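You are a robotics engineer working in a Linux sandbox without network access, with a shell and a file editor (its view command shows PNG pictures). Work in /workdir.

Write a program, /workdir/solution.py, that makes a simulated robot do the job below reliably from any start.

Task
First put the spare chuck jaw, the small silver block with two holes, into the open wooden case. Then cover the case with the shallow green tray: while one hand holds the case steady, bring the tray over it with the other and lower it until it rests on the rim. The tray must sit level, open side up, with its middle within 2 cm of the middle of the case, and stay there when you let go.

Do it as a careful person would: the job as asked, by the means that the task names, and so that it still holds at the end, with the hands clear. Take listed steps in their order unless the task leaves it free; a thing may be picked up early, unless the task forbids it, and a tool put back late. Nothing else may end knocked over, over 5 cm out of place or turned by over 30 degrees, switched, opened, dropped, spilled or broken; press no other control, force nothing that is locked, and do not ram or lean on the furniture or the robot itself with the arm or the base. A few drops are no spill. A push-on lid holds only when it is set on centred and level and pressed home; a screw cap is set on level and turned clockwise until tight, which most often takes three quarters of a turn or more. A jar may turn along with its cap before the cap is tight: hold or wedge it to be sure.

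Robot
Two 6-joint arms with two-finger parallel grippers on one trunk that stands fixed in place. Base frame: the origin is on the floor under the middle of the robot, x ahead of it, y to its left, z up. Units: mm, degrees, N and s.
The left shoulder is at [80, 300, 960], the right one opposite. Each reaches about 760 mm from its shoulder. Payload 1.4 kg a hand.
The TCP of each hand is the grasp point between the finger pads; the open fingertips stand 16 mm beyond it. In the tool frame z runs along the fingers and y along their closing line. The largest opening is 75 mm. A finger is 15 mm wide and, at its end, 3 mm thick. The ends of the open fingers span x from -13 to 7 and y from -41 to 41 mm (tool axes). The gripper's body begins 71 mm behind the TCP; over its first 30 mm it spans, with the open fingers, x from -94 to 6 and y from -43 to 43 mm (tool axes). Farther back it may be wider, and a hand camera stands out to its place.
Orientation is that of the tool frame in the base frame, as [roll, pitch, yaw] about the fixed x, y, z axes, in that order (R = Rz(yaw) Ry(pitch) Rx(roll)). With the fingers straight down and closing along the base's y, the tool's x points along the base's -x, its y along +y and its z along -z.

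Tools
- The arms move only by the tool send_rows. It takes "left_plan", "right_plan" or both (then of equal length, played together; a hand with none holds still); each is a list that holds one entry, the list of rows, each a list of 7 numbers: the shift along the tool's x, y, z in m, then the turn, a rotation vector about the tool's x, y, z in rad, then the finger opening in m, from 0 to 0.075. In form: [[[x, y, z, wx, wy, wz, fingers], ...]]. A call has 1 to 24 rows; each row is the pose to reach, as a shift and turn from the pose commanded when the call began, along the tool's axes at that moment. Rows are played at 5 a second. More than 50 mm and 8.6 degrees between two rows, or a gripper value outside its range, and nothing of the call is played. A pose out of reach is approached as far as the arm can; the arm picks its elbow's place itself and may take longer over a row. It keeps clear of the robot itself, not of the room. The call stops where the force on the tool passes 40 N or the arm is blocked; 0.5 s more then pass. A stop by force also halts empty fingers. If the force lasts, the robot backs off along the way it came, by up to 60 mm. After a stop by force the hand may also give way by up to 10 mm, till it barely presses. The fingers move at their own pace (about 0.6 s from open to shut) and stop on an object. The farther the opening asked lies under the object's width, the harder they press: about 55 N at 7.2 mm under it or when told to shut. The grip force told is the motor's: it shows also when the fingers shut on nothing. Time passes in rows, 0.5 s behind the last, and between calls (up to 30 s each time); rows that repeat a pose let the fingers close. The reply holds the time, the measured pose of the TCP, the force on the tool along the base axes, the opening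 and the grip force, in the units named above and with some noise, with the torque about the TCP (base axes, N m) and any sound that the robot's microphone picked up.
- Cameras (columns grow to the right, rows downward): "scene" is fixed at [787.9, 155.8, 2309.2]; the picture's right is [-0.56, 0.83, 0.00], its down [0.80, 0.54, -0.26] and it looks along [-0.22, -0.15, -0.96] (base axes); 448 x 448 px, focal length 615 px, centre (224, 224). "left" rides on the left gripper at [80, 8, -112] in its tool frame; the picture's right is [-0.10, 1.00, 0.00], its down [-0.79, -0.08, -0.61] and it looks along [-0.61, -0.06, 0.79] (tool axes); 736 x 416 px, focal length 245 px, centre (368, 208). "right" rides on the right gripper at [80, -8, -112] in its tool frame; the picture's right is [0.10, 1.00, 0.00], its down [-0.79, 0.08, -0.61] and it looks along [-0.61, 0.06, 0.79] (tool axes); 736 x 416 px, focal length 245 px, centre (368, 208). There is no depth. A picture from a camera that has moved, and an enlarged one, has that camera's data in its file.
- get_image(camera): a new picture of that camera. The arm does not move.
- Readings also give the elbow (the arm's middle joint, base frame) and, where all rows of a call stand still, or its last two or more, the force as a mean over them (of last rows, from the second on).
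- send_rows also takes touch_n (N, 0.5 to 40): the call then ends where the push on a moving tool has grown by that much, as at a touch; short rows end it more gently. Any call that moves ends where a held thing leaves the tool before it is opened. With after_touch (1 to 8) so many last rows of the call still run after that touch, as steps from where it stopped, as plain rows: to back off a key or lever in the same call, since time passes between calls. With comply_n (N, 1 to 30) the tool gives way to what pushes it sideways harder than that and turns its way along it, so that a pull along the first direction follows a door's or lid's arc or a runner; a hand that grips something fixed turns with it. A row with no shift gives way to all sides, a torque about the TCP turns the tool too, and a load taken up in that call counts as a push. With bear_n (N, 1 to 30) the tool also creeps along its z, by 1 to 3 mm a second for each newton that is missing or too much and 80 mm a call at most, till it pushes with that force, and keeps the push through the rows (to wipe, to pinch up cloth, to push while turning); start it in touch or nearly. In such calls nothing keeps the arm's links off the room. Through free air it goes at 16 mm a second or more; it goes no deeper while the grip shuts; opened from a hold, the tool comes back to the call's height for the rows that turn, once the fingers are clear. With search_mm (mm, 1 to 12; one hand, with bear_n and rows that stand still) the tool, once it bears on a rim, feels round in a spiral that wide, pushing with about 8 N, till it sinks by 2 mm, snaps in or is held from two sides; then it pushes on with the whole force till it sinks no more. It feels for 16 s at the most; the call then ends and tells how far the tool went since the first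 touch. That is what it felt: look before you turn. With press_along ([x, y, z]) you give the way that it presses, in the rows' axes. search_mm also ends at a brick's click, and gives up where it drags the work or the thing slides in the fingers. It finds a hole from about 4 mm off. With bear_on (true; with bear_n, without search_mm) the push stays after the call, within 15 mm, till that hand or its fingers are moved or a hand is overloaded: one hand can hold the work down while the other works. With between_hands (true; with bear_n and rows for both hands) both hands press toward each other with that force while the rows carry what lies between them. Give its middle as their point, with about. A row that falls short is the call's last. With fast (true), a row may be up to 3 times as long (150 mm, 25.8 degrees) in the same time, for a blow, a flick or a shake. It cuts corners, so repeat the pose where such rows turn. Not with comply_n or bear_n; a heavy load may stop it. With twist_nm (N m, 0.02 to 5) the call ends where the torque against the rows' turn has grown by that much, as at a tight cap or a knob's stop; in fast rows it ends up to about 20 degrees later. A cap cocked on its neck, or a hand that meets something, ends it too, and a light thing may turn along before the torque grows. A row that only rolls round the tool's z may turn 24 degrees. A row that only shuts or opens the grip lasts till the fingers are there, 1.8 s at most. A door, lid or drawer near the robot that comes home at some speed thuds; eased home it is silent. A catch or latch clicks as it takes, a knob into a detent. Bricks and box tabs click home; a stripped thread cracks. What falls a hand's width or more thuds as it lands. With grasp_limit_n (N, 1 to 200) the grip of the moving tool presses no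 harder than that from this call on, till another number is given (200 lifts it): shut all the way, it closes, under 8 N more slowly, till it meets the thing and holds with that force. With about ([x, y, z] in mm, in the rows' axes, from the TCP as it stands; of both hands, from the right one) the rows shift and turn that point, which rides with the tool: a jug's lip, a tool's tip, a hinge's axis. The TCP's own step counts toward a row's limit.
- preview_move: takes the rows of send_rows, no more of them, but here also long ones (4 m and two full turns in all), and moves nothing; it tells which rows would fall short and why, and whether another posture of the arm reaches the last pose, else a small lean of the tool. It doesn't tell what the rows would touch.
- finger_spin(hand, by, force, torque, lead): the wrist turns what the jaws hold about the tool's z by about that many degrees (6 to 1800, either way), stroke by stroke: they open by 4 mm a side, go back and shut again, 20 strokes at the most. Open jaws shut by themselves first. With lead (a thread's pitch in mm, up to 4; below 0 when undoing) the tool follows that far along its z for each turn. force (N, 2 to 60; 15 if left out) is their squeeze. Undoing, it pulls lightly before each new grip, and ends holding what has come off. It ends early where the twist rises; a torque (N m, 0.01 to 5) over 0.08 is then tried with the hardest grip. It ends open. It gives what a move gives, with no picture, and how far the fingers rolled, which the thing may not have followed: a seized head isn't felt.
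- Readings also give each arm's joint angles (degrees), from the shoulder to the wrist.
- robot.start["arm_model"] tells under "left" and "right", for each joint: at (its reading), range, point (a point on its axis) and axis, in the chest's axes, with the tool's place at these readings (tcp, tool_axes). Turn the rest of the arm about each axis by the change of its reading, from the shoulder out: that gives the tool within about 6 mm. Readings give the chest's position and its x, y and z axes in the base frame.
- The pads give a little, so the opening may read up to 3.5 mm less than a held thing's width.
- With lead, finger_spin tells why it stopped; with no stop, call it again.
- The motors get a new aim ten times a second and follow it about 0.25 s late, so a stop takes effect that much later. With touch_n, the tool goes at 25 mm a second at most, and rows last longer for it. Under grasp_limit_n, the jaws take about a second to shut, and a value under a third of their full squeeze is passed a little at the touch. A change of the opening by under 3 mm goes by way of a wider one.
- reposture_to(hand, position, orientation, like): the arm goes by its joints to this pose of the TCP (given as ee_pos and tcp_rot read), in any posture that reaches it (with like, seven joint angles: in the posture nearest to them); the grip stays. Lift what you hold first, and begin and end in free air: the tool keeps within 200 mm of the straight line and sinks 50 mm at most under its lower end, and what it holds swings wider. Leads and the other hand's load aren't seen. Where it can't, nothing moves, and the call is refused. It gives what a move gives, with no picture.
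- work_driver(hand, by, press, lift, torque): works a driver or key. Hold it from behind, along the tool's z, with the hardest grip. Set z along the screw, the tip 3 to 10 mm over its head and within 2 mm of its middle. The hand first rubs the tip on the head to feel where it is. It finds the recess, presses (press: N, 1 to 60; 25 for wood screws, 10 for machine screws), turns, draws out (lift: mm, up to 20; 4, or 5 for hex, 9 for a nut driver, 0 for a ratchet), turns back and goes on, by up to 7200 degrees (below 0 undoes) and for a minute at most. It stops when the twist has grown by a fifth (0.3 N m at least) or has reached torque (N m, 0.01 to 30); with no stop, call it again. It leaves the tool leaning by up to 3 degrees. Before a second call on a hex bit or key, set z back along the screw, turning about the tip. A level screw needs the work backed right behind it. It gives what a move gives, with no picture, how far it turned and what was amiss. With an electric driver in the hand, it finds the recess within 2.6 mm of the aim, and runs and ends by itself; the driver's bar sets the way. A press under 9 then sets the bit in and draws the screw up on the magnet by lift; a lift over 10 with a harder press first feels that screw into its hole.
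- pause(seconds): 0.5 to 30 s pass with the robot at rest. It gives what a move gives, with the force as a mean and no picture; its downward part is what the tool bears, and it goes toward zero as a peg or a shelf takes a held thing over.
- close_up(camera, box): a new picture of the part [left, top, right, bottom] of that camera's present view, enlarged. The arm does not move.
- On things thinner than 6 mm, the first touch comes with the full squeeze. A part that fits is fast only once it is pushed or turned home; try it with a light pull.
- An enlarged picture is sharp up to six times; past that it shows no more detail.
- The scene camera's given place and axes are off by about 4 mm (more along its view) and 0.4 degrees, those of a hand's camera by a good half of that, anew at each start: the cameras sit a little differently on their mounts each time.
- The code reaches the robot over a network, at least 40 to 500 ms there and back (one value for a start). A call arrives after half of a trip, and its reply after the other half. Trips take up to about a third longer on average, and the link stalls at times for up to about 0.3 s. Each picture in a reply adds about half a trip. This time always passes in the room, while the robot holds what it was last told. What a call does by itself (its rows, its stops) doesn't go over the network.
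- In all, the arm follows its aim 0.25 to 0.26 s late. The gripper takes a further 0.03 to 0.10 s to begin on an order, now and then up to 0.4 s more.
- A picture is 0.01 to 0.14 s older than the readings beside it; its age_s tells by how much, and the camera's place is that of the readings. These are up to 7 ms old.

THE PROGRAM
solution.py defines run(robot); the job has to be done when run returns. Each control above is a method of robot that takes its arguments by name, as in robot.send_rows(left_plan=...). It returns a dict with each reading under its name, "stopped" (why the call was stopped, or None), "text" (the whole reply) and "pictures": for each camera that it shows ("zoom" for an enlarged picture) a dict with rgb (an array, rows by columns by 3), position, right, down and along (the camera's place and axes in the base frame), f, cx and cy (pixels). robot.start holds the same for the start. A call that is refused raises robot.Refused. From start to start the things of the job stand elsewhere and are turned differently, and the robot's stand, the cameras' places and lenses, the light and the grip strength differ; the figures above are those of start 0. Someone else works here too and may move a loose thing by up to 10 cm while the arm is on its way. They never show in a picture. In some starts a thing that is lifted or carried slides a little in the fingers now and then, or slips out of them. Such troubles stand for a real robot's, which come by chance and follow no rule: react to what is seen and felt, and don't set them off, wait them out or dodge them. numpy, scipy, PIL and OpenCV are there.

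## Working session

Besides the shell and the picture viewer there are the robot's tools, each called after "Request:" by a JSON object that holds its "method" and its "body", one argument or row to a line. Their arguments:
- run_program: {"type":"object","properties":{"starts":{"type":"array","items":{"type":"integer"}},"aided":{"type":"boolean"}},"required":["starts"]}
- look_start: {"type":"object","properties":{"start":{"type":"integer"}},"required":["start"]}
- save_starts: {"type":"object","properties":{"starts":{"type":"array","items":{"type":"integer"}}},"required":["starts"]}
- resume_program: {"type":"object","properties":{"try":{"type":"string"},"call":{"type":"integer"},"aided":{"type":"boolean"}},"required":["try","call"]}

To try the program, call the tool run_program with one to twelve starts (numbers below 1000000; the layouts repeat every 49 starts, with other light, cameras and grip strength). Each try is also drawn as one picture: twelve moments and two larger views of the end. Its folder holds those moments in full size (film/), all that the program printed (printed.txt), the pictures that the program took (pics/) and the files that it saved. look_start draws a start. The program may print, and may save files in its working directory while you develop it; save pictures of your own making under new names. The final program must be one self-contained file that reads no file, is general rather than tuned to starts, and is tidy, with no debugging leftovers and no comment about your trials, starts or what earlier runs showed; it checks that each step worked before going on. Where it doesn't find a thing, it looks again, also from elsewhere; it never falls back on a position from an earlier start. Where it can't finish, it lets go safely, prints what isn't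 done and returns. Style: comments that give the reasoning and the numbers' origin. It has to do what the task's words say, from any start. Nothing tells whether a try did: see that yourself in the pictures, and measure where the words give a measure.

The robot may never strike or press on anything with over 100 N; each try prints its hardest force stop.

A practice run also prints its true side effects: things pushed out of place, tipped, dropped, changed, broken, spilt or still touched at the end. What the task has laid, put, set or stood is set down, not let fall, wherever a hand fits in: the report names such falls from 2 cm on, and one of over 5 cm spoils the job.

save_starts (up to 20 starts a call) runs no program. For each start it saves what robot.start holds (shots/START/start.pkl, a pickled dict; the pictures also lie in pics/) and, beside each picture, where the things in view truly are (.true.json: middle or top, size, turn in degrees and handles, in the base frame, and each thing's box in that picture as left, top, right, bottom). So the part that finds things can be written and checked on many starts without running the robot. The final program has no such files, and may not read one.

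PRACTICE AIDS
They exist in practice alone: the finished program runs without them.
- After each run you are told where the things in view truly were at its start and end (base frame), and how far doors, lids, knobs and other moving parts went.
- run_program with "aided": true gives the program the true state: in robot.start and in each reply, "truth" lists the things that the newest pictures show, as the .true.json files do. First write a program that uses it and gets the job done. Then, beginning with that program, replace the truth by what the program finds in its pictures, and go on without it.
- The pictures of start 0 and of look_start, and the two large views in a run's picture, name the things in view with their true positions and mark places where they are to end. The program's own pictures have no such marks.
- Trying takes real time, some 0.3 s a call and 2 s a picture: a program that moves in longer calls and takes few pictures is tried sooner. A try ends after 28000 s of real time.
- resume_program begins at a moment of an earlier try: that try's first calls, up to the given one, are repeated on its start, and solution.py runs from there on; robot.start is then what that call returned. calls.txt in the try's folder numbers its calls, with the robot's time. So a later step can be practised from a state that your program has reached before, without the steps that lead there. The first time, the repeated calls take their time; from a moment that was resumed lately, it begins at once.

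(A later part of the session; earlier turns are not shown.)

```bash
cd /workdir && sed -n 420,545p src/f_job.py && cat src/c_plan.py src/d_calib.py
```

```text
        self.take_tray(plan.grasp)
        self.put_down(self.left, plan.goal)

    def lay_tray(self, goal):
        """Bring the tray over the case and lower it until it rests on the rim, level and in the middle."""
        hand = self.left

        def hand_for(tray):
            hand.aim = tray @ inv(hand.load.pose)
            if reach(hand, hand.aim) < 0.2:
                raise hand.failure("does not reach over the case with the tray as it lies in the fingers")
            return hand.aim

        def measure():
            if not self.measure_load(hand):
                raise Setback("the tray does not show in the hand as it should")
            return self.tray_error()

        away = goal[:3, 1] * np.sign(goal[:3, 1] @ (goal[:3, 3] - self.right.T[:3, 3]))
        self.travel(hand, hand_for(shifted(goal, OVER_RIM * UP + ASIDE * away)))
        goal = shifted(goal, 3 * away)
        for _ in range(3):
            T = hand_for(shifted(goal, -measure()))
            hand.way_out = raised(T, OVER_RIM)
            hand.settle(raised(T, 18), 4)
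            height = hand.set_down(T)
            error = measure()
            miss = np.linalg.norm(((hand.carried - goal)[:3, 3] + error)[:2])
            if abs(height) < 14 and miss < 8 and tilt(hand.carried) < 5:
                self.at["tray"], self.tray_laid, hand.way_out = goal, True, backed(hand.T, STAND_OFF)
                return
            hand.move(raised(hand.T, OVER_RIM))
        raise hand.failure("did not get the tray to rest in the middle of the rim")

    def plan_cover(self):
        plan = plan_cover(self.left, self.right, self.at["tray"], self.at["case"], self.machines)
        if plan.merit <= 0:
            raise Setback("the hands cannot reach both the case and the tray")
        return plan

    def cover_case(self):
        left, right, case = self.left, self.right, self.at["case"]
        left.opening, right.opening = TRAY_OPEN, CASE_OPEN
        plan = self.plan_cover()
        if plan.hold is not None:
            if not right.calibration.sightings:
                self.calibrate(right, "case", case @ plan.hold)
            self.calibrate(left, "case", plan.goal @ plan.grasp)
            self.calibrate(left, "tray", self.at["tray"] @ plan.grasp)
            plan = self.plan_cover()      # again, with the errors of the arms known
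        if plan.hold is None:
            self.move_tray(plan)
            return
        self.travel(right, backed(case @ plan.hold, STAND_OFF))
        self.sight(right, "case")
        # A hard pinch would tip the case to suit the fingers; 20 N on two pads is well over its weight.
        right.grasp(case @ plan.hold, CASE_WALL, force=20)
        self.take_tray(plan.grasp)
        self.lay_tray(plan.goal)
        left.release(TRAY_OPEN)
        right.release(CASE_LOOSE)

    # ---- the whole

    def get_clear(self):
        """After a setback the hands let go and leave close quarters. The jaw may stay in hand, the tray not."""
        for hand in self.hands:
            if hand.opening == 0 and not hand.load:
                hand.release(hand.width + 14)
            hand.back_out()
        if self.left.carries("tray"):
            self.measure_load(self.left)
            self.find_case(self.scene_view())
            self.put_down(self.left)

    def next_step(self):
        """Look, and do what is next. True when nothing is left to do."""
        self.get_clear()
        self.survey()
        tray = self.at["tray"]
        offset = np.linalg.norm((tray - self.at["case"])[:2, 3])
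        if self.tray_laid and tray[2, 3] == RIM and offset < CENTRED:
            print(f"Done: the jaw is in the case and the tray rests on the rim, {offset:.0f} mm from the middle.")
            if not self.jaw_set_down:
                print("Not as asked: the jaw slipped and fell into the case instead of being set down.")
            return True
        self.tray_laid = False
        if not self.jaw_in:
            self.put_jaw_in()
        elif tray[2, 3] != BENCH:
            self.move_tray(plan_tray_move(self.left, tray, self.home.get("tray", tray), self.blocks("tray")))
        else:
            self.cover_case()
        return False

    def give_up(self):
        """Stand down what the hands hold, on the bench or else on whatever is under it, and say what is not done."""
        for hand in self.hands:
            with contextlib.suppress(*self.troubles):
                self.get_clear()
                if hand.load:
                    self.put_down(hand)
            with contextlib.suppress(*self.troubles):
                if hand.load:
                    hand.set_down(raised(hand.T, BENCH - hand.carried[2, 3]))
                    hand.way_out = backed(hand.T, STAND_OFF)
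                    hand.release(hand.width + 14)
                hand.rise(self.blocks())
        if not self.jaw_in:
            print("Not done: the jaw is not in the case, and the case is not covered.")
        else:
            print("Not done: the jaw is in the case, but the tray was not seen to rest in the middle of the rim.")


def run(robot):
    job = Job(robot)
    for _ in range(ROUNDS):
        try:
            if job.next_step():
                return
        except job.troubles as setback:
            print(f"Setback: {setback}.")
    job.give_up()


# ---------------------------------------------------------------- what is in the way

class Block:
    """An upright prism with a rounded rectangle for its foot, solid or just a wall round that foot."""

    def __init__(self, T, size, top, wall=0.0, rounding=0.0):
        self.T = standing(T[:2, 3], heading(T), 0.0)
        self.half, self.top, self.wall, self.rounding = np.array(size[:2]) / 2, top, wall, rounding

    def distance(self, balls):
        local = apply(inv(self.T), balls[..., :3])
        over = abs(local[..., :2]) - self.half + self.rounding
        x, y = over[..., 0], over[..., 1]
        flat = np.hypot(np.maximum(x, 0), np.maximum(y, 0)) + np.minimum(np.maximum(x, y), 0) - self.rounding
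        if self.wall:
            flat = abs(flat + self.wall / 2) - self.wall / 2
        above = local[..., 2] - self.top
        inside = np.minimum(np.maximum(flat, above), 0)
        return np.hypot(np.maximum(flat, 0), np.maximum(above, 0)) + inside - balls[..., 3]


def clearance(balls, blocks):
    return np.min([block.distance(balls).min(-1) for block in blocks], 0)


def solid(T, size, more=0.0):
    top = apply(T, corners(size))[:, 2].max() + more
    return Block(T, size, top, rounding=9.0 if size is TRAY else 0.0)


def walls_of(case):
    return Block(case, CASE, RIM, CASE_WALL)


# The machines are bolted down, so they keep their places relative to the deburrer's axis.
# Each is x, y, length in x, length in y, top, rounding, as measured in pictures.
MACHINES = ((0, 0, 104, 104, 942, 52),         # deburrer
            (0, 0, 130, 130, 814, 0),          # its foot
            (-58, 0, 50, 64, 876, 0),          # its switch box
            (-94, 0, 28, 36, 860, 0),          # its switch
            (-75, 295, 20, 20, 893, 10),       # the length gauge's knob
            (-50, 295, 84, 32, 862, 0),        # its slide
            (-48, 455, 106, 410, 816, 0),      # its plate
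            (-78, 590, 46, 110, 848, 0),       # its display
            (10, 800, 174, 224, 822, 0),       # parts scale
            (330, 300, 420, 1500, 1300, 0),    # tube rack, press and all else at the back
            (-300, -680, 1200, 400, 1500, 0))  # the lathe's control panel to the right
ROBOT_BEAM = Block(np.eye(4), (220, 770), 925)
RIM_LEVEL = Block(np.eye(4), (5000, 5000), RIM)


def machine_blocks(axis):
    return [Block(standing(axis + (x, y), 0), (dx, dy), top, rounding=r)
            for x, y, dx, dy, top, r in MACHINES] + [ROBOT_BEAM]


def bench_edge(blocks):
    """The x of the bench's near edge: 380 mm in front of the deburrer, which is the first of the blocks."""
    return blocks[0].T[0, 3] - 380


# ---------------------------------------------------------------- choosing grasps

# A calibrated hand arrives within about 5 mm; each open finger is given twice that and a little more.
JAW_PLAY, CASE_OPEN, TRAY_OPEN = 12.0, 34.0, 38.0
JAW_LOOSE = 9.0        # play of each finger on letting go inside the case
CASE_LOOSE = 24.0      # opening to let go of the case: the inner finger moves towards the tray
OVER_RIM = 30.0        # height at which hands and loads pass over the case's rim
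STAND_OFF = 52.0       # a hand stops and looks this far before a grasp, its fingertips still above the thing
LIFT = 45.0            # a load goes straight up first; the soft arm takes some 25 mm of that to get it off the bench
ASIDE = 20.0           # the holding hand overhangs the tray's place, so the tray comes down from this far to the side
DROOP = 3.0            # degrees by which the tray's far side hangs down from a pinch on its wall
GOOD_SLACK = 12.0      # the motors' readings are off by up to 5 degrees, so this much is wanted from a joint's end
REGRASP = 0.7          # what is left of a plan's merit if it needs a second grasp
TWISTS, ROLLS = (0, -12, 12, -24, 24, -36, 36), (0, -9, 9, -18, 18, -27, 27)      # of a hand on the jaw


def grade(*shares):
    """Merit of a choice from its margins, each as a share of the wanted one. The worst counts most.
    It is 1.1 at best, and a choice with none above 0 cannot be carried out."""
    shares = np.clip(np.broadcast_arrays(*shares), -5.0, 1.0)
    return shares.min(0) * (1 + 0.1 * shares.mean(0))


def reach(arm, *poses):
    """The least margin of the joints at these poses, as a share of the wanted one."""
    return np.min([arm.slack(T) for T in poses], 0) / GOOD_SLACK


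def reach_in(arm, T):
    """That margin on the way in to a grasp and up from it."""
    return reach(arm, backed(T, STAND_OFF), T, raised(T, LIFT))


def pick_merit(arm, T, opening, blocks):
    """Merit of hand poses for taking a thing off the bench or standing it there."""
    back = backed(T, STAND_OFF)
    free = np.minimum(clearance(arm.body(T, opening), blocks), clearance(arm.body(back, opening), blocks))
    return grade(reach_in(arm, T), free / 16) * arm.trust(back)


def loose_opening(size):
    return TRAY_OPEN if size is TRAY else size[1] + 2 * JAW_PLAY


def plan_spot(arm, held, size, near, blocks, suits=lambda spots: 1.1):
    """Where to stand a load on the bench, given the hand's pose in its frame: merit and the load's pose.
    Spots close to the pose `near` are preferred, and `suits` may grade them for what is to follow."""
    choices = combinations(range(-200, 201, 40), range(-200, 201, 40), range(-180, 180, 30))
    spots = np.array([standing(near[:2, 3] + (x, y), heading(near) + yaw) for x, y, yaw in choices])
    usable = (spots[:, 0, 3] > bench_edge(blocks) + 60) & (reach_in(arm, spots @ held) > 0)
    if not usable.any():
        return 0.0, None
    spots, (x, y, yaw) = spots[usable], choices[usable].T
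    merit = np.minimum(pick_merit(arm, spots @ held, loose_opening(size), blocks), suits(spots))
    merit = np.minimum(merit, grade(clearance(placed(spots, box_balls(size)), blocks) / 25))
    merit *= np.exp(-np.hypot(x, y) / 1500 - abs(yaw) / 1500)
    return merit.max(), spots[merit.argmax()]


def squared(G):
    """A grasp in the jaw's frame once the fingers have shut, which turns and shifts the jaw square between them."""
    return pose(G[:3, 3] * [1, 0, 1], turn_between(G[:3, 1], [0, np.sign(G[1, 1]), 0]) @ G[:3, :3])


def jaw_grasps(size):
    """Grasps across the jaw's width, in its frame, with the width that the fingers have to clear and a factor
    on their merit. In a tight spot or at the end of its reach a hand may come twisted or rolled, and towards one
    end. The grasps that differ only in twist and roll follow each other, the square one first."""
    places = (0, -12, 12, -22, 22) if size[0] > 60 else (0,)
    choices = combinations((0, 180), (-15, 0, 10, 20, 28, 35, 42, 48), places, TWISTS, ROLLS)
    grasps = np.array([pose([x, 0, size[2] - 14], tool(yaw + twist, lean, roll)) for yaw, lean, x, twist, roll in choices])
    # The part of the jaw's two sides that lies between the fingers, give or take 3 mm, is centred between them.
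    sides = combinations(np.linspace(-.5, .5, 21), (-.5, .5), np.linspace(0, 1, 11)) * size
    x, y, z = np.moveaxis((sides - grasps[:, None, :3, 3]) @ grasps[:, :3, :3], -1, 0)
    least, most = (np.interp(-z, -FINGER[:, 0], FINGER[:, k]) for k in (1, 2))
    y = np.ma.masked_where((z > FINGER[0, 0] + 3) | (x < least - 3) | (x > most + 3), y)
    low, high = y.min(1).data, y.max(1).data
    grasps[:, :3, 3] += grasps[:, :3, 1] * (low + high)[:, None] / 2
    # The lower fingertip stays 7 mm over the bench.
    tips = placed(grasps, as_balls(combinations(FINGER[0, 1:3], (-35, 35), FINGER[0, :1])))
    grasps[:, 2, 3] += np.maximum(7 - tips[..., 2].min(1), 0)
    _, lean, x, twist, roll = abs(choices.T)
    return grasps, high - low, np.exp(-lean / 500 - x / 150 - twist / 100 - roll / 70)


def over_rim(T):
    """Where a hand is before it lowers the jaw to the case's floor, with the hand then at T."""
    return raised(T, CASE[2] - CASE_FLOOR + OVER_RIM)


def plan_jaw_place(arm, held, size, case, blocks):
    """Where in the case to stand the jaw, given the hand's pose in the jaw's frame: merit and the jaw's pose."""
    choices = combinations((0, -16, 16, -32, 32), (0, -16, 16, -32, 32), range(0, 360, 15))
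    places = case @ np.array([standing((x, y), yaw, CASE_FLOOR) for x, y, yaw in choices])
    margin = reach(arm, places @ held, over_rim(places @ held))
    usable = margin > 0.3 * np.clip(margin.max(), 0, 1)
    if not usable.any():
        return 0.0, None
    places, (x, y, _) = places[usable], choices[usable].T
    walls = walls_of(case)
    free = np.minimum(clearance(arm.body(places @ held, size[1] + 2 * JAW_LOOSE), [walls] + blocks),
                      clearance(placed(places, box_balls(size, 80.0)), [walls]))
    merit = grade(margin[usable], free / 22) * np.exp(-np.hypot(x, y) / 2000) * arm.trust(over_rim(places @ held))
    return merit.max(), places[merit.argmax()]


def rank_picks(arms, poses, spans, ease, blocks):
    """The better ways to take the jaw up with a hand at one of these poses, best first: merit, arm, number, opening."""
    picks, best = [], 0.0
    for opening, arm in itertools.product((58.0, 66.0, 75.0, 52.0, 46.0), arms):
        play = (opening - spans) / 2 / JAW_PLAY
        hope = grade(play, reach_in(arm, poses)) * ease
        worth = np.flatnonzero((play < 1.5) & (hope > 0.6 * best))
        if len(worth):
            merit = np.minimum(hope[worth], pick_merit(arm, poses[worth], opening, blocks) * ease[worth])
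            picks += [(m, arm, k, opening) for m, k in zip(merit, worth) if m > 0]
            best = max(best, merit.max())
    return sorted(picks, key=lambda pick: -pick[0])


JawPlan = collections.namedtuple("JawPlan", "merit hand grasp opening spot", defaults=(0.0,) + (None,) * 4)


def plan_jaw(arms, jaw, size, case, blocks):
    """How to get the jaw into the case. If no one grasp suits both its place and the case,
    the plan has a spot on the bench at which to stand it for a second grasp."""
    grasps, spans, ease = jaw_grasps(size)
    around = blocks + [solid(case, CASE)]
    picks = rank_picks(arms, jaw @ grasps, spans, ease, around)

    @functools.lru_cache(None)
    def place_merit(arm, k):
        return plan_jaw_place(arm, grasps[k], size, case, blocks)[0]

    best = JawPlan()
    for merit, arm, k, opening in picks:
        if merit <= best.merit:
            break
        merit = min(merit, place_merit(arm, k - k % (len(TWISTS) * len(ROLLS))) * ease[k])
        if merit > best.merit:
            best = JawPlan(merit, arm, grasps[k], opening)
    if picks and picks[0][0] * REGRASP > best.merit:
        merit, arm, k, opening = picks[0]
        seconds = [(other, pose((size[2] - 14) * UP, tool(0, lean))) for other in arms for lean in (10, 28)]
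        merits = [plan_jaw_place(other, second, size, case, blocks)[0] for other, second in seconds]
        other, second = seconds[np.argmax(merits)]
        between_grasps, spot = plan_spot(arm, squared(grasps[k]), size, jaw, around,
                                         lambda spots: pick_merit(other, spots @ second, loose_opening(size), around))
        merit = min(merit, max(merits), between_grasps) * REGRASP
        if merit > best.merit:
            best = JawPlan(merit, arm, grasps[k], opening, spot)
    return best


def tray_grasps(arm):
    """Pinches on a long wall of the tray, in its frame, and a factor on their merit. The middle is best, as the
    tray's weight cannot swing it between the pads there. For reach the hand leans along the wall, and takes hold
    nearer its own end; that brings its camera down, which has to stay off the tray."""
    choices = combinations((-1, 1), (0, 180), (-10, 0, 10, 20, 28, 35, 42, 50), (0, 25, 50, 75, 100))
    grasps = np.array([pose([back if yaw else -back, side * (TRAY[1] / 2 - 2.5), 27.0], tool(yaw, lean))
                       for side, yaw, lean, back in choices])
    usable = clearance(placed(grasps, as_balls(*arm.camera_parts[0])), [solid(np.eye(4), TRAY)]) > 8
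    return grasps[usable], np.exp(-choices[usable, 3] / 150 - abs(choices[usable, 2]) / 700)


def case_holds():
    """Pinches on a wall of the case next to a corner: a tray laid askew leaves that corner free.
    The hand leans out over the corner, so that the fingers' thick parts stay away from the tray.
    The fingertips reach 17 mm under the rim, and the fingers clear the next wall's rim by 6 mm."""
    holds = []
    for wall, end, lean in itertools.product((0, 90, 180, 270), (-1, 1), (36, 44, 52)):
        cos, tan = np.cos(np.radians(lean)), np.tan(np.radians(lean))
        tip = [end * (CASE[0] / 2 - CASE_WALL - 17 * tan - 6 / cos), (CASE[1] - CASE_WALL) / 2, CASE[2] - 17]
        holds.append(standing((0, 0), wall, 0) @ pose(tip, tool(90 + 90 * end, lean)) @ pose([-6, 0, -16]))
    return np.array(holds)


# The grasp is in the tray's frame, the hold in the case's. A plan with no hold has its goal on the bench.
TrayPlan = collections.namedtuple("TrayPlan", "merit grasp goal hold", defaults=(0.0,) + (None,) * 3)


def plan_tray_move(arm, tray, near, blocks, next_grasp=None):
    """How to stand the tray on the bench near a pose, and so that it suits the next grasp if one is given."""
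    def suits(spots):
        return 1.1 if next_grasp is None else pick_merit(arm, spots @ next_grasp, TRAY_OPEN, blocks)

    grasps, ease = tray_grasps(arm)
    pick = pick_merit(arm, tray @ grasps, TRAY_OPEN, blocks) * ease
    best = TrayPlan()
    for k in np.argsort(-pick)[:8]:
        if 0.8 * pick[k] > best.merit:
            merit, spot = plan_spot(arm, grasps[k], TRAY, near, blocks, suits)
            best = max(best, TrayPlan(min(merit, pick[k]), grasps[k], spot), key=lambda plan: plan.merit)
    return best


def plan_cover(left, right, tray, case, blocks):
    """Choose together the left hand's grasp on the tray, the tray's heading on the rim and the right hand's hold.
    If the grasp that reaches the case cannot be had where the tray stands, the plan is to turn the tray first."""
    around = blocks + [solid(case, CASE)]
    grasps, ease = tray_grasps(left)
    goals = np.array([standing(case[:2, 3], yaw, RIM) for yaw in range(0, 360, 5)])
    # To lay the drooping tray level, the hand has to lean outwards from its wall.
    T = goals[:, None] @ np.array([moved(G, [0, 0, 0, -DROOP * np.sign(G[1, 3]), 0, 0], G[:3, 3]) for G in grasps])
    above = [shifted(T, OVER_RIM * UP + side * ASIDE * goals[:, None, :3, 1]) for side in (-1, 1)]
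    # The gauge's knob ends just under the rim; the tray may pass over it, but rather not.
    under = clearance(placed(goals, box_balls(TRAY)), blocks)[:, None]
    lay = grade(reach(left, T, backed(T, STAND_OFF), *above), 0.55 + under / 40, under / 4)
    lay *= left.trust(raised(T, OVER_RIM)) * np.exp(-np.array([[gap(tray, goal)[1]] for goal in goals]) / 3000)

    holds = case_holds()
    holding = right.body(case @ holds, CASE_WALL)
    hold = pick_merit(right, case @ holds, CASE_OPEN, blocks + [solid(tray, TRAY, CASE[2] + OVER_RIM)])
    beside = np.array([clearance(holding, [solid(goal, TRAY, 8)]) for goal in goals])
    steady = np.maximum(np.minimum(grade(beside / 14), hold), 0)[:, None, :]

    def best_with(pick):
        carry = np.maximum(np.minimum(lay, pick) * ease, 0)[:, :, None]
        hope = np.minimum(carry, steady) * (1 + 0.1 * (carry + steady))
        best = TrayPlan()
        for t, g, h in zip(*np.unravel_index(np.argsort(-hope, axis=None)[:2000], hope.shape)):
            if hope[t, g, h] <= best.merit:
                break
            carrying = left.body(T[t, g], TRAY_OPEN)
            merit = hope[t, g, h] * min(1.0, between(carrying, holding[h]) / 70, clearance(carrying, blocks) / 14)
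            if merit > best.merit:
                best = TrayPlan(merit, grasps[g], goals[t], holds[h])
        return best

    direct, ideal = best_with(pick_merit(left, tray @ grasps, TRAY_OPEN, around)), best_with(1.1)
    if ideal.merit * REGRASP > direct.merit:
        move = plan_tray_move(left, tray, tray, around, ideal.grasp)
        if move.merit * REGRASP > direct.merit:
            return move
    return direct


# ---------------------------------------------------------------- where a hand truly is

class Calibration:
    """Learns how far a hand is from where its motors say, from what its camera sees of things that the scene
    camera has placed. The error is taken as a Gaussian process: an offset of each joint and of the scene
    camera, which carry over to all postures, and a rest that only holds for postures nearby."""

    JOINTS = np.array([1.5, 1.5, 2.0, 2.0, 2.5, 3.5])      # standard deviations, degrees
    SCENE = np.array([7.0, 7.0, 0.0, 0.0, 0.0, 0.5])       # these as three shifts and three turns
    REST, NEARBY = np.array([3.0, 3.0, 3.0, 1.0, 1.0, 1.0]), 35.0
    NOISE = np.array([1.5, 1.5, 1.5, 0.6, 0.6, 0.6])       # of one sighting, however sharp its picture

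    def __init__(self, arm):
        self.arm, self.sightings, self.weights = arm, [], []

    def posture(self, read):
        """The joint angles, and how the hand's pose answers to each offset."""
        q = self.arm.joints(read)
        T = self.arm.tool_pose(q)
        slopes = [difference(T, self.arm.tool_pose(q + 0.1 * e)) / 0.1 for e in np.diag(self.JOINTS)]
        return q, np.hstack([np.transpose(slopes), np.diag(self.SCENE)])

    def covariance(self, a, b):
        near = np.exp(-0.5 * ((a[0] - b[0]) ** 2).sum() / self.NEARBY ** 2)
        return a[1] @ b[1].T + near * np.diag(self.REST ** 2)

    def error(self, read):
        here = self.posture(read)
        return sum((self.covariance(here, there) @ w for (there, _, _), w in zip(self.sightings, self.weights)),
                   np.zeros(6))

    def true(self, read):
        return moved(read, self.error(read), read[:3, 3])

    def reading(self, T):
        """What the motors will read when the hand is truly at T."""
        read = T
        for _ in range(2):
            read = moved(T, -self.error(read), T[:3, 3])
        return read

    def learn(self, read, fit):
        """Take in a fit that began at the thing's known pose, with the hand taken to be at true(read).
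        The thing seems to have moved one way by as much as the hand is out the other way."""
        blur = np.linalg.inv(np.eye(6) + fit.weight @ np.diag(self.NOISE ** 2))
        self.sightings.append((self.posture(read), blur @ fit.weight, blur @ (fit.weight @ self.error(read) - fit.pull)))
        postures, weights, pulls = zip(*self.sightings)
        system = np.block([[weight @ self.covariance(a, b) for b in postures] for a, weight in zip(postures, weights)])
        self.weights = np.linalg.solve(np.eye(len(system)) + system, np.concatenate(pulls)).reshape(-1, 6)
        offsets = sum(slopes.T @ w for (_, slopes), w in zip(postures, self.weights))
        self.arm.offsets, self.arm.shift = offsets[:6] * self.JOINTS, offsets[6:9] * self.SCENE[:3]
```

```bash
cd /workdir && cat src/b_vision.py && cat dbg/z_debug.py && cat edit.py lg.sh build.sh
```

```text
# ---------------------------------------------------------------- pictures

class View:
    """A picture with its camera."""

    def __init__(self, picture):
        self.rgb = np.asarray(picture["rgb"], np.float32)
        axes = np.array([picture["right"], picture["down"], picture["along"]], float).T
        self.T = pose(picture["position"], Rotation.from_matrix(axes).as_matrix())
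        self.f = float(picture["f"])
        self.centre = np.array([picture["cx"], picture["cy"]], float)
        self.size = np.array(self.rgb.shape[1::-1])
        self.hidden = np.zeros(self.rgb.shape[:2], np.uint8)
        self.white = np.ones(3, np.float32)
        self.glare = (self.rgb.min(-1) > 225) | (self.rgb.max(-1) > 250)      # too bright to show a colour

    def project(self, points):
        """Pixels and depths of points."""
        local = apply(inv(self.T), points)
        return self.centre + self.f * local[..., :2] / np.maximum(local[..., 2:], 1e-3), local[..., 2]

    def on_plane(self, pixels, z):
        """Where the rays through pixels meet the level plane at height z."""
        flat = (np.asarray(pixels, float) - self.centre) / self.f
        rays = np.concatenate([flat, np.ones_like(flat[..., :1])], -1) @ self.T[:3, :3].T
        return self.T[:3, 3] + rays * (z - self.T[2, 3]) / np.minimum(rays[..., 2:], -1e-3)

    def at_height(self, T, z):
        """A pose slid along the line of sight to height z."""
        ray = T[:3, 3] - self.T[:3, 3]
        return shifted(T, ray * (z - T[2, 3]) / ray[2])

    def sample(self, image, pixels, outside=0.0):
        at = (np.asarray(pixels) - 0.5).astype(np.float32)
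        flat = at.reshape(1, -1, 2) if at.ndim < 3 else at
        values = cv2.remap(image, flat, None, cv2.INTER_LINEAR, borderValue=outside)
        return values.reshape(at.shape[:-1] + image.shape[2:])

    def paint(self, points, radius=0.0, into=None):
        """Fill the picture of the convex hull of points, grown by a radius in mm."""
        mask = np.zeros_like(self.hidden) if into is None else into
        pixels, depth = self.project(points)
        ahead = depth > 15
        if ahead.any():
            ring = np.exp(2j * np.pi * np.arange(10) / 10)
            grown = (pixels[ahead] @ [1, 1j])[:, None] + ring * (radius * self.f / depth[ahead, None])
            grown = np.clip(np.stack([grown.real, grown.imag], -1).reshape(-1, 2) - 0.5, -9000, 9000)
            cv2.fillConvexPoly(mask, cv2.convexHull(np.round(grown * 8).astype(np.int32)), 1, shift=3)
        return mask

    def grey(self):
        """The camera's colour cast: bench, floor and walls are grey and fill most of a whole picture."""
        pixels = self.rgb[::4, ::4].reshape(-1, 3)
        top, low = pixels.max(1), pixels.min(1)
        dull = pixels[(low > 50) & (top < 245) & (top - low < 0.33 * top) & (pixels[:, 0] < pixels[:, 2] + 8)]
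        if len(dull) < 50:
            return np.ones(3, np.float32)
        return np.median(dull / dull.mean(1, keepdims=True), 0)

    def channels(self):
        return np.moveaxis(cv2.GaussianBlur(self.rgb, (0, 0), 0.7) / self.white, -1, 0)

    def tint(self, name):
        """A thing's colour against grey of any brightness. It is linear, so it is at half height on an edge."""
        r, g, b = self.channels()
        return g - (r + b) / 2 if name == "tray" else r - b

    def colour(self, name):
        """Positive on pixels that have a thing's colour, negative elsewhere."""
        r, g, b = self.channels()
        total = r + g + b + 30
        if name == "tray":
            return (np.minimum(g - r, g - b) - 4) / total - 0.045
        if name == "case":
            # Overexposed wood loses half its warmth. Overexposed white gains some once the cast is taken out,
            # so blue has to be low as it came, too.
            red, blue = r * self.white[0], b * self.white[2]
            warm = np.minimum(r - b - np.where(red > 248, 0.035, 0.075) * total, red - blue - 0.025 * total)
            return np.minimum(warm, 3 * np.minimum(r - 0.97 * g, g - 0.66 * r)) / total
        r, g, b = np.minimum([r, g, b], 255 / self.white.max())     # so that overexposed white stays white
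        if name == "red":       # or pink, where it shines
            return (r - g - abs(g - b)) / total - 0.035
        if name == "yellow":
            return (np.minimum(r, g) - b - 2 * abs(r - g)) / total - 0.05
        return 0.5 * np.percentile(total, 75) - total      # black

    def mask(self, name):
        """1 on the pixels of a thing's colour, and on the glare between them."""
        mask = (self.colour(name) > 0).astype(np.uint8)
        amid = cv2.morphologyEx(mask, cv2.MORPH_CLOSE, np.ones((15, 15)))
        for contour in cv2.findContours(amid, cv2.RETR_EXTERNAL, cv2.CHAIN_APPROX_SIMPLE)[0]:
            cv2.fillConvexPoly(amid, cv2.convexHull(contour), 1)
        return mask | amid & self.glare

    def hide(self, arm, T, opening, margin):
        """Mark what an arm covers, with a margin in mm."""
        for points, radius in hand_parts(opening):
            self.paint(apply(T, points), radius + margin, self.hidden)
        if np.linalg.norm(self.T[:3, 3] - T[:3, 3]) > 160:      # not this hand's own camera
            for points, radius in arm.camera_parts:
                self.paint(apply(T, points), radius + margin, self.hidden)
            links = arm.points(arm.joints(T))
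            for k, radius in enumerate(LINK_RADII):
                self.paint(spread_along(links[k:k + 2], 40.0), radius + margin, self.hidden)

    def of(self, name):
        """This picture as one of the case or the tray. The tray may hide the case."""
        view = copy.copy(self)
        if name == "case":
            view.hidden = self.hidden | cv2.dilate(self.mask("tray"), np.ones((5, 5)))
        return view

    def covers(self, points):
        """The share of these points that is in the picture and not hidden."""
        pixels, depth = self.project(points)
        return np.mean((self.sample(self.hidden.astype(np.float32), pixels, 1.0) < 0.5) & (depth > 25))


# Size; radii of the lower, upper and upright edges; how far the walls draw in towards the foot.
# The tray has a rolled lip that stands out by 1 mm.
SHAPES = {"case": (CASE, (3.0, 4.0, 4.0), 0.0), "tray": (TRAY + [2, 2, 0], (2.0, 1.0, 9.0), 4.0)}


def outline(name, T, eye, spacing=4.0):
    """Points along a thing's outline as seen from eye, in the thing's frame,
    each with its edge's direction and the outward normal there."""
    size, rounding, taper = SHAPES[name]
    eye = apply(inv(T), eye)
    points, alongs, normals = [], [], []
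    for k in range(3):
        for signs in ((-1, -1), (-1, 1), (1, -1), (1, 1)):
            faces = np.delete(np.eye(3), k, 0) * np.array(signs)[:, None]
            ends = faces.sum(0) + np.outer([-1, 1], np.eye(3)[k])
            radius = rounding[2 if k == 2 else int(ends[0, 2] > 0)]
            ends = ends * (size / 2 - np.outer(ends[:, 2] < 0, [taper, taper, 0])) + size[2] / 2 * UP
            faces = unit(faces - np.outer(faces[:, 2] == 0, UP) * taper / size[2])
            # An edge is on the outline where one of its two faces is turned to the eye and the other is not.
            if np.prod(faces @ (eye - ends[0])) > 0:
                continue
            along, length = unit(ends[1] - ends[0]), np.linalg.norm(ends[1] - ends[0])
            axis = ends[0] - radius * faces.sum(0)
            normal = unit(np.cross(along, eye - axis))
            normal *= np.sign(normal @ faces.sum(0))
            trim = 2 + rounding[0 if k == 2 else 2]
            steps = np.arange(trim, length - trim, spacing)
            if name == "tray" and k == 0 and signs[1] < 0:
                steps = steps[abs(steps - length / 2) > 60]     # a white label covers the middle of a long wall
            points.append(axis + radius * normal + steps[:, None] * along)
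            alongs.append(np.tile(along, (len(steps), 1)))
            normals.append(np.tile(normal, (len(steps), 1)))
    return np.vstack(points), np.vstack(alongs), np.vstack(normals)


class Fit:
    """A fitted pose, with what supports it."""

    def __init__(self, T, share=0.0, seen=0.0, weight=np.zeros((6, 6)), pull=np.zeros(6)):
        self.T = T
        self.share = share      # part of the outline in view that was found where the pose has it
        self.seen = seen        # length of outline found, mm
        # What the picture alone says of the step from the starting pose: weight @ step = pull.
        self.weight, self.pull = weight, pull


def find_edges(view, name, maps, T, scope):
    """For points on the outline of a pose, the nearest place across it where the thing's colour ends.
    Gives the points, their normals in the picture, the edges' pixels and which were found."""
    inside, tint = maps
    points, alongs, normals = outline(name, T, view.T[:3, 3])
    pixels, depth = view.project(apply(T, points))
    along = unit(view.project(apply(T, points + alongs))[0] - pixels)
    across = along[:, ::-1] * [1, -1]
    across *= np.sign(((view.project(apply(T, points + normals))[0] - pixels) * across).sum(1))[:, None]
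    hidden = view.hidden.astype(np.float32)
    keep = (depth > 25) & (view.sample(hidden, pixels, 1.0) < 0.5)
    points, pixels, across = points[keep], pixels[keep], across[keep]
    if len(points) == 0:
        return points, across, pixels, np.zeros(0, bool)
    steps = np.arange(-scope - 4, scope + 5)
    lines = pixels[:, None] + steps[None, :, None] * across[:, None]
    runs = np.lib.stride_tricks.sliding_window_view
    window = runs(view.sample(inside, lines), 9, axis=1)
    blocked = runs(view.sample(hidden, lines, 1.0), 9, axis=1).max(-1) > 0.1
    step = (window[..., :4].mean(-1) - window[..., 5:].mean(-1)) * ~blocked
    offsets = steps[4:-4]
    best = np.argmax(np.where(step > 0.6, step - 0.3 * abs(offsets) / scope, 0), 1)
    rows = np.arange(len(best))
    found = step[rows, best] > 0.6
    edges = pixels + offsets[best, None] * across
    # The mask's rim depends on its threshold; the steepest fall of the tint does not.
    # Shading on the rounded edges puts that fall half a pixel inside the outline.
    fine = np.arange(-3.5, 3.6, 0.5)
    profile = view.sample(tint, edges[:, None] + fine[None, :, None] * across[:, None])
    fall = np.maximum(profile[:, :-1] - profile[:, 1:], 0) ** 2 + 1e-6
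    edges = edges + ((fall @ (fine[1:] - 0.25)) / fall.sum(1) + 0.5)[:, None] * across
    clear = ~blocked[:, scope]
    return points[clear | found], across[clear | found], edges[clear | found], found[clear | found]


def fit_outline(view, name, start, sigma, pivot, scope):
    """Move the pose `start` until its outline lies on the rim of the thing's colour. sigma says how far
    start may be out (3 shifts, 3 turns about pivot); it holds whatever the picture leaves open.
    Edges are sought within `scope` pixels at first, then ever closer."""
    maps = view.mask(name).astype(np.float32), view.tint(name)
    sigma, step = np.asarray(sigma, float), np.zeros(6)
    for r in [r for r in (80, 80, 56, 40, 40, 28, 20, 14, 10, 7, 5, 4, 4) if r <= scope]:
        points, across, edges, found = find_edges(view, name, maps, moved(start, step, pivot), r)
        if found.sum() < 12:
            return Fit(start)
        points, across, edges = points[found], across[found], edges[found]

        def misses(x):
            return ((view.project(apply(moved(start, x, pivot), points))[0] - edges) * across).sum(1)

        for _ in range(3):
            miss = misses(step)
            slopes = np.stack([(misses(step + 0.01 * e) - miss) / 0.01 for e in np.eye(6)], 1)
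            # Neighbouring points err alike, so a dozen of them count as one measurement good to 0.7 px.
            weight = 1 / (1 + (miss / (0.3 * r)) ** 2) ** 2 / (12 * max(0.7, 0.1 * r) ** 2)
            normal = slopes.T @ (weight[:, None] * slopes) + np.diag(sigma ** -2)
            step = step - np.linalg.solve(normal, slopes.T @ (weight * miss) + step / sigma ** 2)
    good = (abs(misses(step)) < 2.0).sum()
    return Fit(moved(start, step, pivot), good / len(found), 4.0 * good, normal - np.diag(sigma ** -2), normal @ step)


def fit_from_afar(view, name, start, scope=28):
    """Fit place and heading in the scene camera. Its distance is uncertain by about 8 mm, which changes
    a thing's size in the picture: the fit may slide along the line of sight, and is slid back afterwards."""
    fit = fit_outline(view, name, start, [30, 30, 8, 0.3, 0.3, 15], start[:3, 3], scope)
    fit.T = view.at_height(fit.T, start[2, 3])
    return fit


def fit_freely(view, start):
    """Fit the tray with its tilt and height left open, from several tilts: it may lean on something.
    Its size in the scene camera gives its height to about 15 mm, its outline the tilt to about 4 degrees."""
    middle = apply(start, TRAY[2] / 2 * UP)
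    tilted = [moved(start, np.append([0, 0, 0], start[:3, :2] @ angles), middle)
              for angles in ((0, 0), (25, 0), (-25, 0), (0, 15), (0, -15))]
    return max((fit_outline(view, "tray", T, [40] * 3 + [12] * 3, middle, 56) for T in tilted), key=lambda fit: fit.seen)


def despeckled(mask):
    return cv2.morphologyEx(mask.astype(np.uint8), cv2.MORPH_OPEN, np.ones((3, 3)))


def overlap(view, name, T):
    """How well the patch of a thing's colour matches its shape at this pose, where it can be seen: 0 to 1.
    An outline may fit on two edges when the thing has slid along them; its area does not."""
    shape = (view.paint(apply(T, corners(SHAPES[name][0]))) > 0) & (view.hidden == 0)
    labels = cv2.connectedComponents(despeckled(view.mask(name) & (view.hidden == 0)))[1]
    patch = np.isin(labels, labels[shape]) & (labels > 0)
    return (patch & shape).sum() / max((patch | shape & ~view.glare).sum(), 1)


def foreign_area(view, case):
    """Area in mm2 of the largest patch seen through the case's opening that is not wood, nor dark like a finger."""
    inside = view.paint(apply(case, corners(CASE - [26, 26, 0])[1::2])) > 0
    wood = view.colour("case") > 0
    if not (inside & wood).any():
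        return 0.0
    light = view.rgb.mean(-1)
    mask = inside & ~wood & (view.hidden == 0) & (light > 0.45 * np.median(light[inside & wood]))
    stats = cv2.connectedComponentsWithStats(despeckled(mask))[2]
    depth = view.project(case[:3, 3] + JAW[2] * UP)[1]
    return stats[1:, cv2.CC_STAT_AREA].max(initial=0) * (depth / view.f) ** 2


# The part of the bench that is searched: all that the arms reach, x and y.
WORK_LOW, WORK_HIGH = np.array([200.0, -560.0]), np.array([780.0, 800.0])


def search_box(view, name, z=BENCH):
    """Find the case or the tray standing level at height z anywhere in the work area: a Fit, or None."""
    size = SHAPES[name][0]
    mask = despeckled(view.mask(name) & (view.hidden == 0))
    count, labels, stats, middles = cv2.connectedComponentsWithStats(mask)
    places = view.on_plane(middles, z + size[2] / 2)[:, :2]
    blobs = [k for k in range(1, count) if np.all((places[k] > WORK_LOW) & (places[k] < WORK_HIGH))]
    if not blobs:
        return None
    # Each pixel votes for or against being covered by the thing. Hidden pixels abstain,
    # and so does a border round the picture, into which the thing may reach.
    votes = np.pad(np.where(view.hidden > 0, 0, 2.0 * mask - 1), 150).astype(np.float32)
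    bordered = copy.copy(view)
    bordered.centre, bordered.hidden = view.centre + 150, np.pad(view.hidden, 150)
    biggest = max(blobs, key=lambda k: stats[k, cv2.CC_STAT_AREA])
    home, best = places[biggest], (0.0, None)
    for yaw in range(0, 90 if name == "case" else 180, 10):
        T = standing(home, yaw, z)
        shape = bordered.paint(apply(T, corners(size)))
        x, y, w, h = cv2.boundingRect(shape)
        if w * h == 0:
            continue
        total = cv2.filter2D(votes, -1, shape[y:y + h, x:x + w].astype(np.float32), anchor=(0, 0),
                             borderType=cv2.BORDER_CONSTANT)
        top, left = max(0, y - h), max(0, x - w)
        _, score, _, (u, v) = cv2.minMaxLoc(total[top:y + h, left:x + w])
        if score / shape.sum() > best[0]:
            middle = middles[biggest] + (left + u - x, top + v - y)
            best = (score / shape.sum(), standing(view.on_plane(middle, z + size[2] / 2), yaw, z))
    if best[0] < 0.2:
        return None
    return fit_from_afar(view, name, best[1], 14)


# Spots of colour on the machines: x and y from the deburrer's axis, z, a radius within and one round the spot.
LANDMARKS = (("yellow", 0, 0, 932, 34, 62),        # the deburrer's cup
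             ("red", -92, 0, 845, 9, 35),          # its switch
             ("red", -75, 295, 884, 5, 35),        # the length gauge's knob
             ("black", -78, 590, 840, 11, 75))     # its display


def search_machines(view):
    """The x and y of the deburrer's axis, or None. Each landmark scores up to 1, and it takes two to be sure."""
    axes = np.stack(np.meshgrid(np.arange(520, 920, 3.0), np.arange(-480, 0, 3.0), [0]), -1)[:, :, 0]
    ring = [turn(UP, angle)[0] for angle in range(0, 360, 30)]
    score = 0.0
    for name, x, y, z, *radii in LANDMARKS:
        mask = ((view.colour(name) > 0) & (view.hidden == 0)).astype(np.float32)
        within, around = (np.mean([view.sample(mask, view.project(axes + (x, y, z) + radius * way)[0]) for way in ring], 0)
                          for radius in radii)
        score += np.maximum(within - 1.5 * around, 0)
    _, best, _, (column, row) = cv2.minMaxLoc(cv2.GaussianBlur(score, (0, 0), 1.0))
    return axes[row, column, :2] if best > 1.4 else None


HOLES = 15.0       # the jaw's two dark sockets lie this far either side of its middle


def search_jaw(view, low, high, size=JAW, marked=True, cell=1.5):
    """The likeliest places of the jaw between the corners low and high, as (score, pose), best first.
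    Its silver mirrors the room and may be as grey as the bench, so the marks are two dark spots on a plain
    face, and edges round that face. After a fall the spots may not be on top; then only the edges count."""
    middle = (np.asarray(low) + high) / 2
    steps = np.arange(-1, 1, cell / (np.linalg.norm(high - middle) + 60)) * (np.linalg.norm(high - middle) + 60)
    grid = np.stack(np.meshgrid(steps, steps), -1)
    pixels, depth = view.project(np.concatenate([grid + middle, np.full(grid.shape[:2] + (1,), BENCH + size[2])], -1))
    blur = max(0.5, 0.4 * cell * view.f / max(np.median(depth), 50))
    rgb = view.sample(cv2.GaussianBlur(view.rgb, (0, 0), blur), pixels) / view.white
    light = np.log(rgb.mean(-1) + 12)
    unfit = (view.sample(view.hidden.astype(np.float32), pixels, 1.0) > 0.3) | (depth < 25)
    unfit |= (np.ptp(rgb, axis=-1) > 0.3 * rgb.max(-1)) | (rgb.mean(-1) < 0.35 * np.median(view.rgb))
    disc = cv2.getStructuringElement(cv2.MORPH_ELLIPSE, (int(12 / cell) | 1,) * 2)
    spots = cv2.GaussianBlur(cv2.morphologyEx(light, cv2.MORPH_BLACKHAT, disc), (0, 0), 1.2 / cell)
    slack_disc = np.ones((3, 3))
    length, width = int(size[0] / cell), int(size[1] / cell)
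    found = []
    for yaw in range(0, 180, 5):
        spin = cv2.getRotationMatrix2D((-steps[0] / cell,) * 2, yaw, 1.0)
        level, dark, bad = (cv2.warpAffine(a.astype(np.float32), spin, light.shape, borderMode=cv2.BORDER_REPLICATE)
                            for a in (light, spots, unfit))
        across, along = (np.minimum(abs(cv2.Sobel(level, -1, dx, 1 - dx)) / 0.4, 1) for dx in (0, 1))

        def both(image, offset, axis):
            return [np.roll(image, sign * round(offset / cell), axis) for sign in (-1, 1)]

        sides = both(cv2.dilate(cv2.blur(across - along, (length - 4, 1)), slack_disc), size[1] / 2, 0)
        sides += both(cv2.dilate(cv2.blur(along - across, (1, width - 4)), slack_disc), size[0] / 2, 1)
        edges = np.mean(np.sqrt(np.maximum(sides, 0)), 0)
        rough = np.maximum(across, along)
        if marked:
            holes = np.minimum(*both(cv2.dilate(dark, slack_disc), HOLES, 1))
            plain = np.mean(both(cv2.blur(rough, (int(8 / cell), int(20 / cell))), 29, 1), 0)
            score = np.sqrt(np.clip(holes / 0.5, 0, 1)) * (edges - 0.5 * plain)
        else:
            score = edges - cv2.blur(rough, (length - int(10 / cell), width - int(10 / cell)))
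        score -= 2 * np.maximum(cv2.blur(bad, (length, width)) - 0.12, 0)
        _, best, _, at = cv2.minMaxLoc(score)
        xy = middle + turn(UP, yaw)[:2, :2] @ (steps[0] + cell * np.array(at))
        if np.all((xy > low) & (xy < high)):
            found.append((best, standing(xy, yaw)))
    found.sort(key=lambda item: -item[0])
    return [(score, T) for k, (score, T) in enumerate(found)
            if all(gap(T, other)[0] > 30 for _, other in found[:k])][:3]


def edge_score(view, slopes, T, size, shifts):
    """How clearly the visible edges of a box show in the picture, from 0 to 1, for each of many shifts of it."""
    eye, ends, pieces = apply(inv(T), view.T[:3, 3]), corners(size), []
    for a, b in ends[EDGES]:
        outward = np.sign(a - size[2] / 2 * UP) * (a == b)
        if (outward * unit(eye - a)).max() > 0.05:
            # Along a piece of some 30 mm the brightness steps one way, so its slope is averaged with its sign.
            count = int(np.linalg.norm(b - a) / 30)
            pieces.append(np.linspace(a, b, 8 * count + 2)[1:-1].reshape(count, 8, 3))
    pieces = apply(T, np.concatenate(pieces))
    pixels = view.project(pieces)[0]
    along = unit(pixels[:, -1] - pixels[:, 0])
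    slope = view.sample(slopes, view.project(pieces.reshape(-1, 3) + shifts[:, None])[0])
    slope = slope.reshape(len(shifts), len(pieces), 8, 2).mean(2)
    step = np.maximum(abs((slope * along[:, ::-1] * [1, -1]).sum(-1)) - abs((slope * along).sum(-1)), 0)
    return (step / (step + 0.02)).mean(1)      # a step of 5 % in brightness counts half


def fit_jaw(view, T, size, spans, swing):
    """Fit the jaw's whole box in a hand's picture, which gives its distance too: first coarsely, then finely.
    The pose T may be out by `spans` mm across the picture, down it and along the line of sight,
    and turned either way by the rotation vector `swing`. Gives the score and the pose."""
    middle = size[2] / 2 * UP
    ray = unit(apply(T, middle) - view.T[:3, 3])
    across = unit(np.cross(ray, view.T[:3, 1]))
    axes = np.array([across, np.cross(ray, across), ray])
    free = 1 - cv2.dilate(view.hidden, np.ones((5, 5)))
    for blur, step, spans, swing in ((1.8, 2, spans, swing), (1.0, 1, (3, 3, 9), 0.4 * swing)):
        light = cv2.GaussianBlur(np.log(view.rgb.mean(-1) + 20), (0, 0), blur)
        slopes = np.stack(np.gradient(light)[::-1], -1) * free[..., None] * np.float32(blur)
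        shifts = combinations(*(np.arange(-span, span + 1, k * step) for span, k in zip(spans, (1, 1, 3)))) @ axes
        turned = [moved(T, np.append([0, 0, 0], share * swing), apply(T, middle)) for share in np.linspace(-1, 1, 5)]
        scores = np.array([edge_score(view, slopes, start, size, shifts) for start in turned])
        i, j = np.unravel_index(scores.argmax(), scores.shape)
        T = shifted(turned[i], shifts[j])
    return scores.max(), T


def fit_held_jaw(view, T, size, hand):
    """How far the jaw has slid down from its pose T in a hand at the pose `hand`: score and mm.
    It lies in front of the fingers, whose edges would fit too, so it is only sought where it can slide to."""
    view.hidden[:] = 0
    fits = [fit_jaw(view, raised(T, -slide), size, (2, 6, 6), 8 * hand[:3, 1]) for slide in range(0, 37, 6)]
    score, seen = max(fits, key=lambda fit: fit[0])
    return score, ((inv(seen) - inv(T)) @ hand)[2, 3]


def point_fit(expected, seen, pivot):
    """A Fit that says no more than that a point is seen, to about 2 mm, away from where it was expected."""
    slopes = np.hstack([np.eye(3), np.radians(np.cross(np.eye(3), expected - pivot)).T]) / 2.0
    return Fit(pose(seen), weight=slopes.T @ slopes, pull=slopes.T @ (seen - expected) / 2.0)


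# ======== debug only
import pickle, time, sys, traceback
np.set_printoptions(precision=1, suppress=True, linewidth=170)
_NAMES = {'jaw': 'soft chuck jaw', 'case': 'small wooden case', 'tray': 'finished parts tray'}
_print = print
_G = globals()
_last = {}
def _log(*a):
    with open('log.txt', 'a') as f: _print(*a, file=f)
def print(*a):
    _log(*a); _print(str(a[0])[:110])
    if isinstance(sys.exc_info()[1], ValueError): _log(traceback.format_exc())
def _wrap(owner, name, say):
    old = owner[name] if isinstance(owner, dict) else getattr(owner, name)
    def new(*a, **k):
        t0 = time.process_time(); r = old(*a, **k); m = say(r, *a, **k)
        if m: _log(f"  {name} {m}" + (f" cpu {time.process_time()-t0:.1f}" if time.process_time() - t0 > 1 else ""))
        return r
    owner.__setitem__(name, new) if isinstance(owner, dict) else setattr(owner, name, new)
def _lean(G): return np.degrees(np.arctan2(-(G[:2,2]@unit(G[:2,0])),-G[2,2]))
def _p(T): return None if T is None else f"{T[:3,3].round()} {heading(T):.0f}" + (f" tilt {tilt(T):.1f}" if 0.5 < tilt(T) < 90 else "")
_play = Hand.play
def _dplay(self, poses, **o):
    r = '?'
    try:
        r = _play(self, poses, **o)
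    finally:
        R = self.readings
        _log(f"    t{R['time']:.1f} {self.name[0]} n{len(poses)} {'T' if 'touch_n' in o else ''} at {self.T[:3,3].round()} err {difference(self.T, poses[-1]).round()} F {np.array(R[self.name+'_force']).round()} w {self.width:.1f} {(R['stopped'] or '')[17:90]}", [l[:100] for l in R['text'].split('\n') if 'sound' in l.lower() or 'short' in l.lower() or 'heard' in l.lower() or 'reach' in l.lower()] or '')
    return r
Hand.play = _dplay
_caller = lambda: sys._getframe(3).f_code.co_name
_wrap(_G, 'fit_outline', lambda r, v, n, T, *a: _caller() not in ('fit_from_afar', '<genexpr>') and f"{n} share {r.share:.2f} seen {r.seen:.0f} diff {difference(T, r.T)} tilt {tilt(r.T):.1f}")
_wrap(_G, 'fit_from_afar', lambda r, v, n, T, *a: f"{_caller()} {n} share {r.share:.2f} seen {r.seen:.0f} diff {difference(T, r.T)[[0,1,5]]}")
_wrap(_G, 'fit_freely', lambda r, *a: f"share {r.share:.2f} {_p(r.T)}")
_wrap(_G, 'overlap', lambda r, v, n, T: f"{_caller()} {n} {r:.2f}")
_wrap(_G, 'foreign_area', lambda r, *a: f"{r:.0f}")
_wrap(_G, 'search_jaw', lambda r, v, lo, hi, size, marked, *a, **k: f"{size} {marked} " + '; '.join(f"{s:.2f} {_p(T)}" for s, T in r))
_wrap(_G, 'fit_held_jaw', lambda r, *a: f'{r[0]:.2f} slide {r[1]:.1f}')
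_wrap(_G, 'fit_jaw', lambda r, v, T, *a: _caller() == 'sight_jaw' and f"{r[0]:.2f} diff {difference(T, r[1])[[0,1,2,5]]}")
_wrap(_G, 'plan_jaw', lambda r, *a: f"{r.merit:.2f} " + (f"{r.hand.name} lean {_lean(squared(r.grasp)):.0f} skew {rotvec(r.grasp[:3,:3] @ squared(r.grasp)[:3,:3].T)[[0,2]]} x {r.grasp[0,3]:.0f} op {r.opening} spot {_p(r.spot)}" if r.hand else ""))
_wrap(_G, 'plan_jaw_place', lambda r, *a: _caller() == 'place_jaw' and f"{r[0]:.2f} {_p(r[1])}")
_tp = lambda r, *a: f"{r.merit:.2f} " + (f"lean {_lean(r.grasp):.0f} at {r.grasp[:2,3]} goal {_p(r.goal)} hold {r.hold is not None}" if r.merit > 0 else "")
_wrap(_G, 'plan_cover', _tp); _wrap(_G, 'plan_tray_move', _tp)
_wrap(Calibration, 'learn', lambda r, self, read, fit: f"{self.arm.name} {self.error(read)}")
_wrap(Job, 'survey', lambda r, self: ' | '.join(f"{n} {_p(T)}" for n, T in self.at.items()) + f" in {self.jaw_in}")
_wrap(Hand, 'set_down', lambda r, *a: f"{r:.1f}")
_wrap(Hand, 'cross', lambda r, self, T, *a: f"{self.name} slack {self.slack(T):.0f}")
_count = [0]
def _saved(v, self, view, own=None):
    _count[0] += 1
    pickle.dump(dict(T=v.T, f=v.f, centre=v.centre, white=v.white, hidden=np.packbits(v.hidden), at=self.at, own=own and own.name, truth=_last.get('truth'), hands={h.name: (h.T, h.width, h.load and tuple(h.load)[1:]) for h in self.hands}), open(f'v{_count[0]:02d}.pkl', 'wb'))
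    m = f"v{_count[0]:02d} {own.name if own else ''}"
    for t in _last.get('truth') or []:
        for h in self.hands:
            if h.load and t['name'] == _NAMES[h.load.name]:
                E = h.carried
                m += f" truth {t['centre']} yaw {t['yaw']} tilt {t['tilt']} | est {apply(E, h.load.size[2]/2*UP).round()} yaw {heading(E):.0f} tilt {tilt(E):.1f}"
    return m
_wrap(Job, 'prepare', _saved)
class _Spy:
    def __init__(self, robot): self._r = robot
    def __getattr__(self, k):
        a = getattr(self._r, k)
        if k not in ('get_image', 'close_up'): return a
        def f(**kw):
            r = a(**kw); _last['truth'] = r.get('truth'); return r
        return f
_run = run
def run(robot):
    spy = _Spy(robot)
    if len(robot.start.get('pictures', {})) < 3:
        spy.start = dict(robot.pause(seconds=0.5))
        spy.start['pictures'] = {c: robot.get_image(camera=c)['pictures'][c] for c in ('scene', 'left', 'right')}
    _run(spy)
def sub(p,a,b,n=1):
    s=open(p).read(); assert s.count(a)>=1,(p,a); assert n==0 or s.count(a)==n,(p,a,s.count(a)); open(p,'w').write(s.replace(a,b))
def cut(p,a,b,new=''):
    s=open(p).read(); i=s.index(a); j=s.index(b,i); open(p,'w').write(s[:i]+new+s[j:])
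A,V,P,C,H,J='src/a_geom.py','src/b_vision.py','src/c_plan.py','src/d_calib.py','src/e_hand.py','src/f_job.py'
#!/bin/bash
# lg.sh run [m]: the log without routine lines (m: with moves)
f=/workdir/runs/$1/log.txt
if [ "$2" = m ]; then cat $f; else grep -v '^    t' $f; fi | grep -v 'prepare v[0-9]* *\(left\|right\)\? *$' | grep -v 'afar check\|overlap check\|search_box\|accept\|overlap sight\|find_tray\|find_case' | cut -c1-${W:-165}
#!/bin/bash
cd /workdir; cat src/*.py > solution.py; [ "$1" = d ] && cat dbg/z_debug.py >> solution.py; python3 -m py_compile solution.py && wc -l solution.py
```

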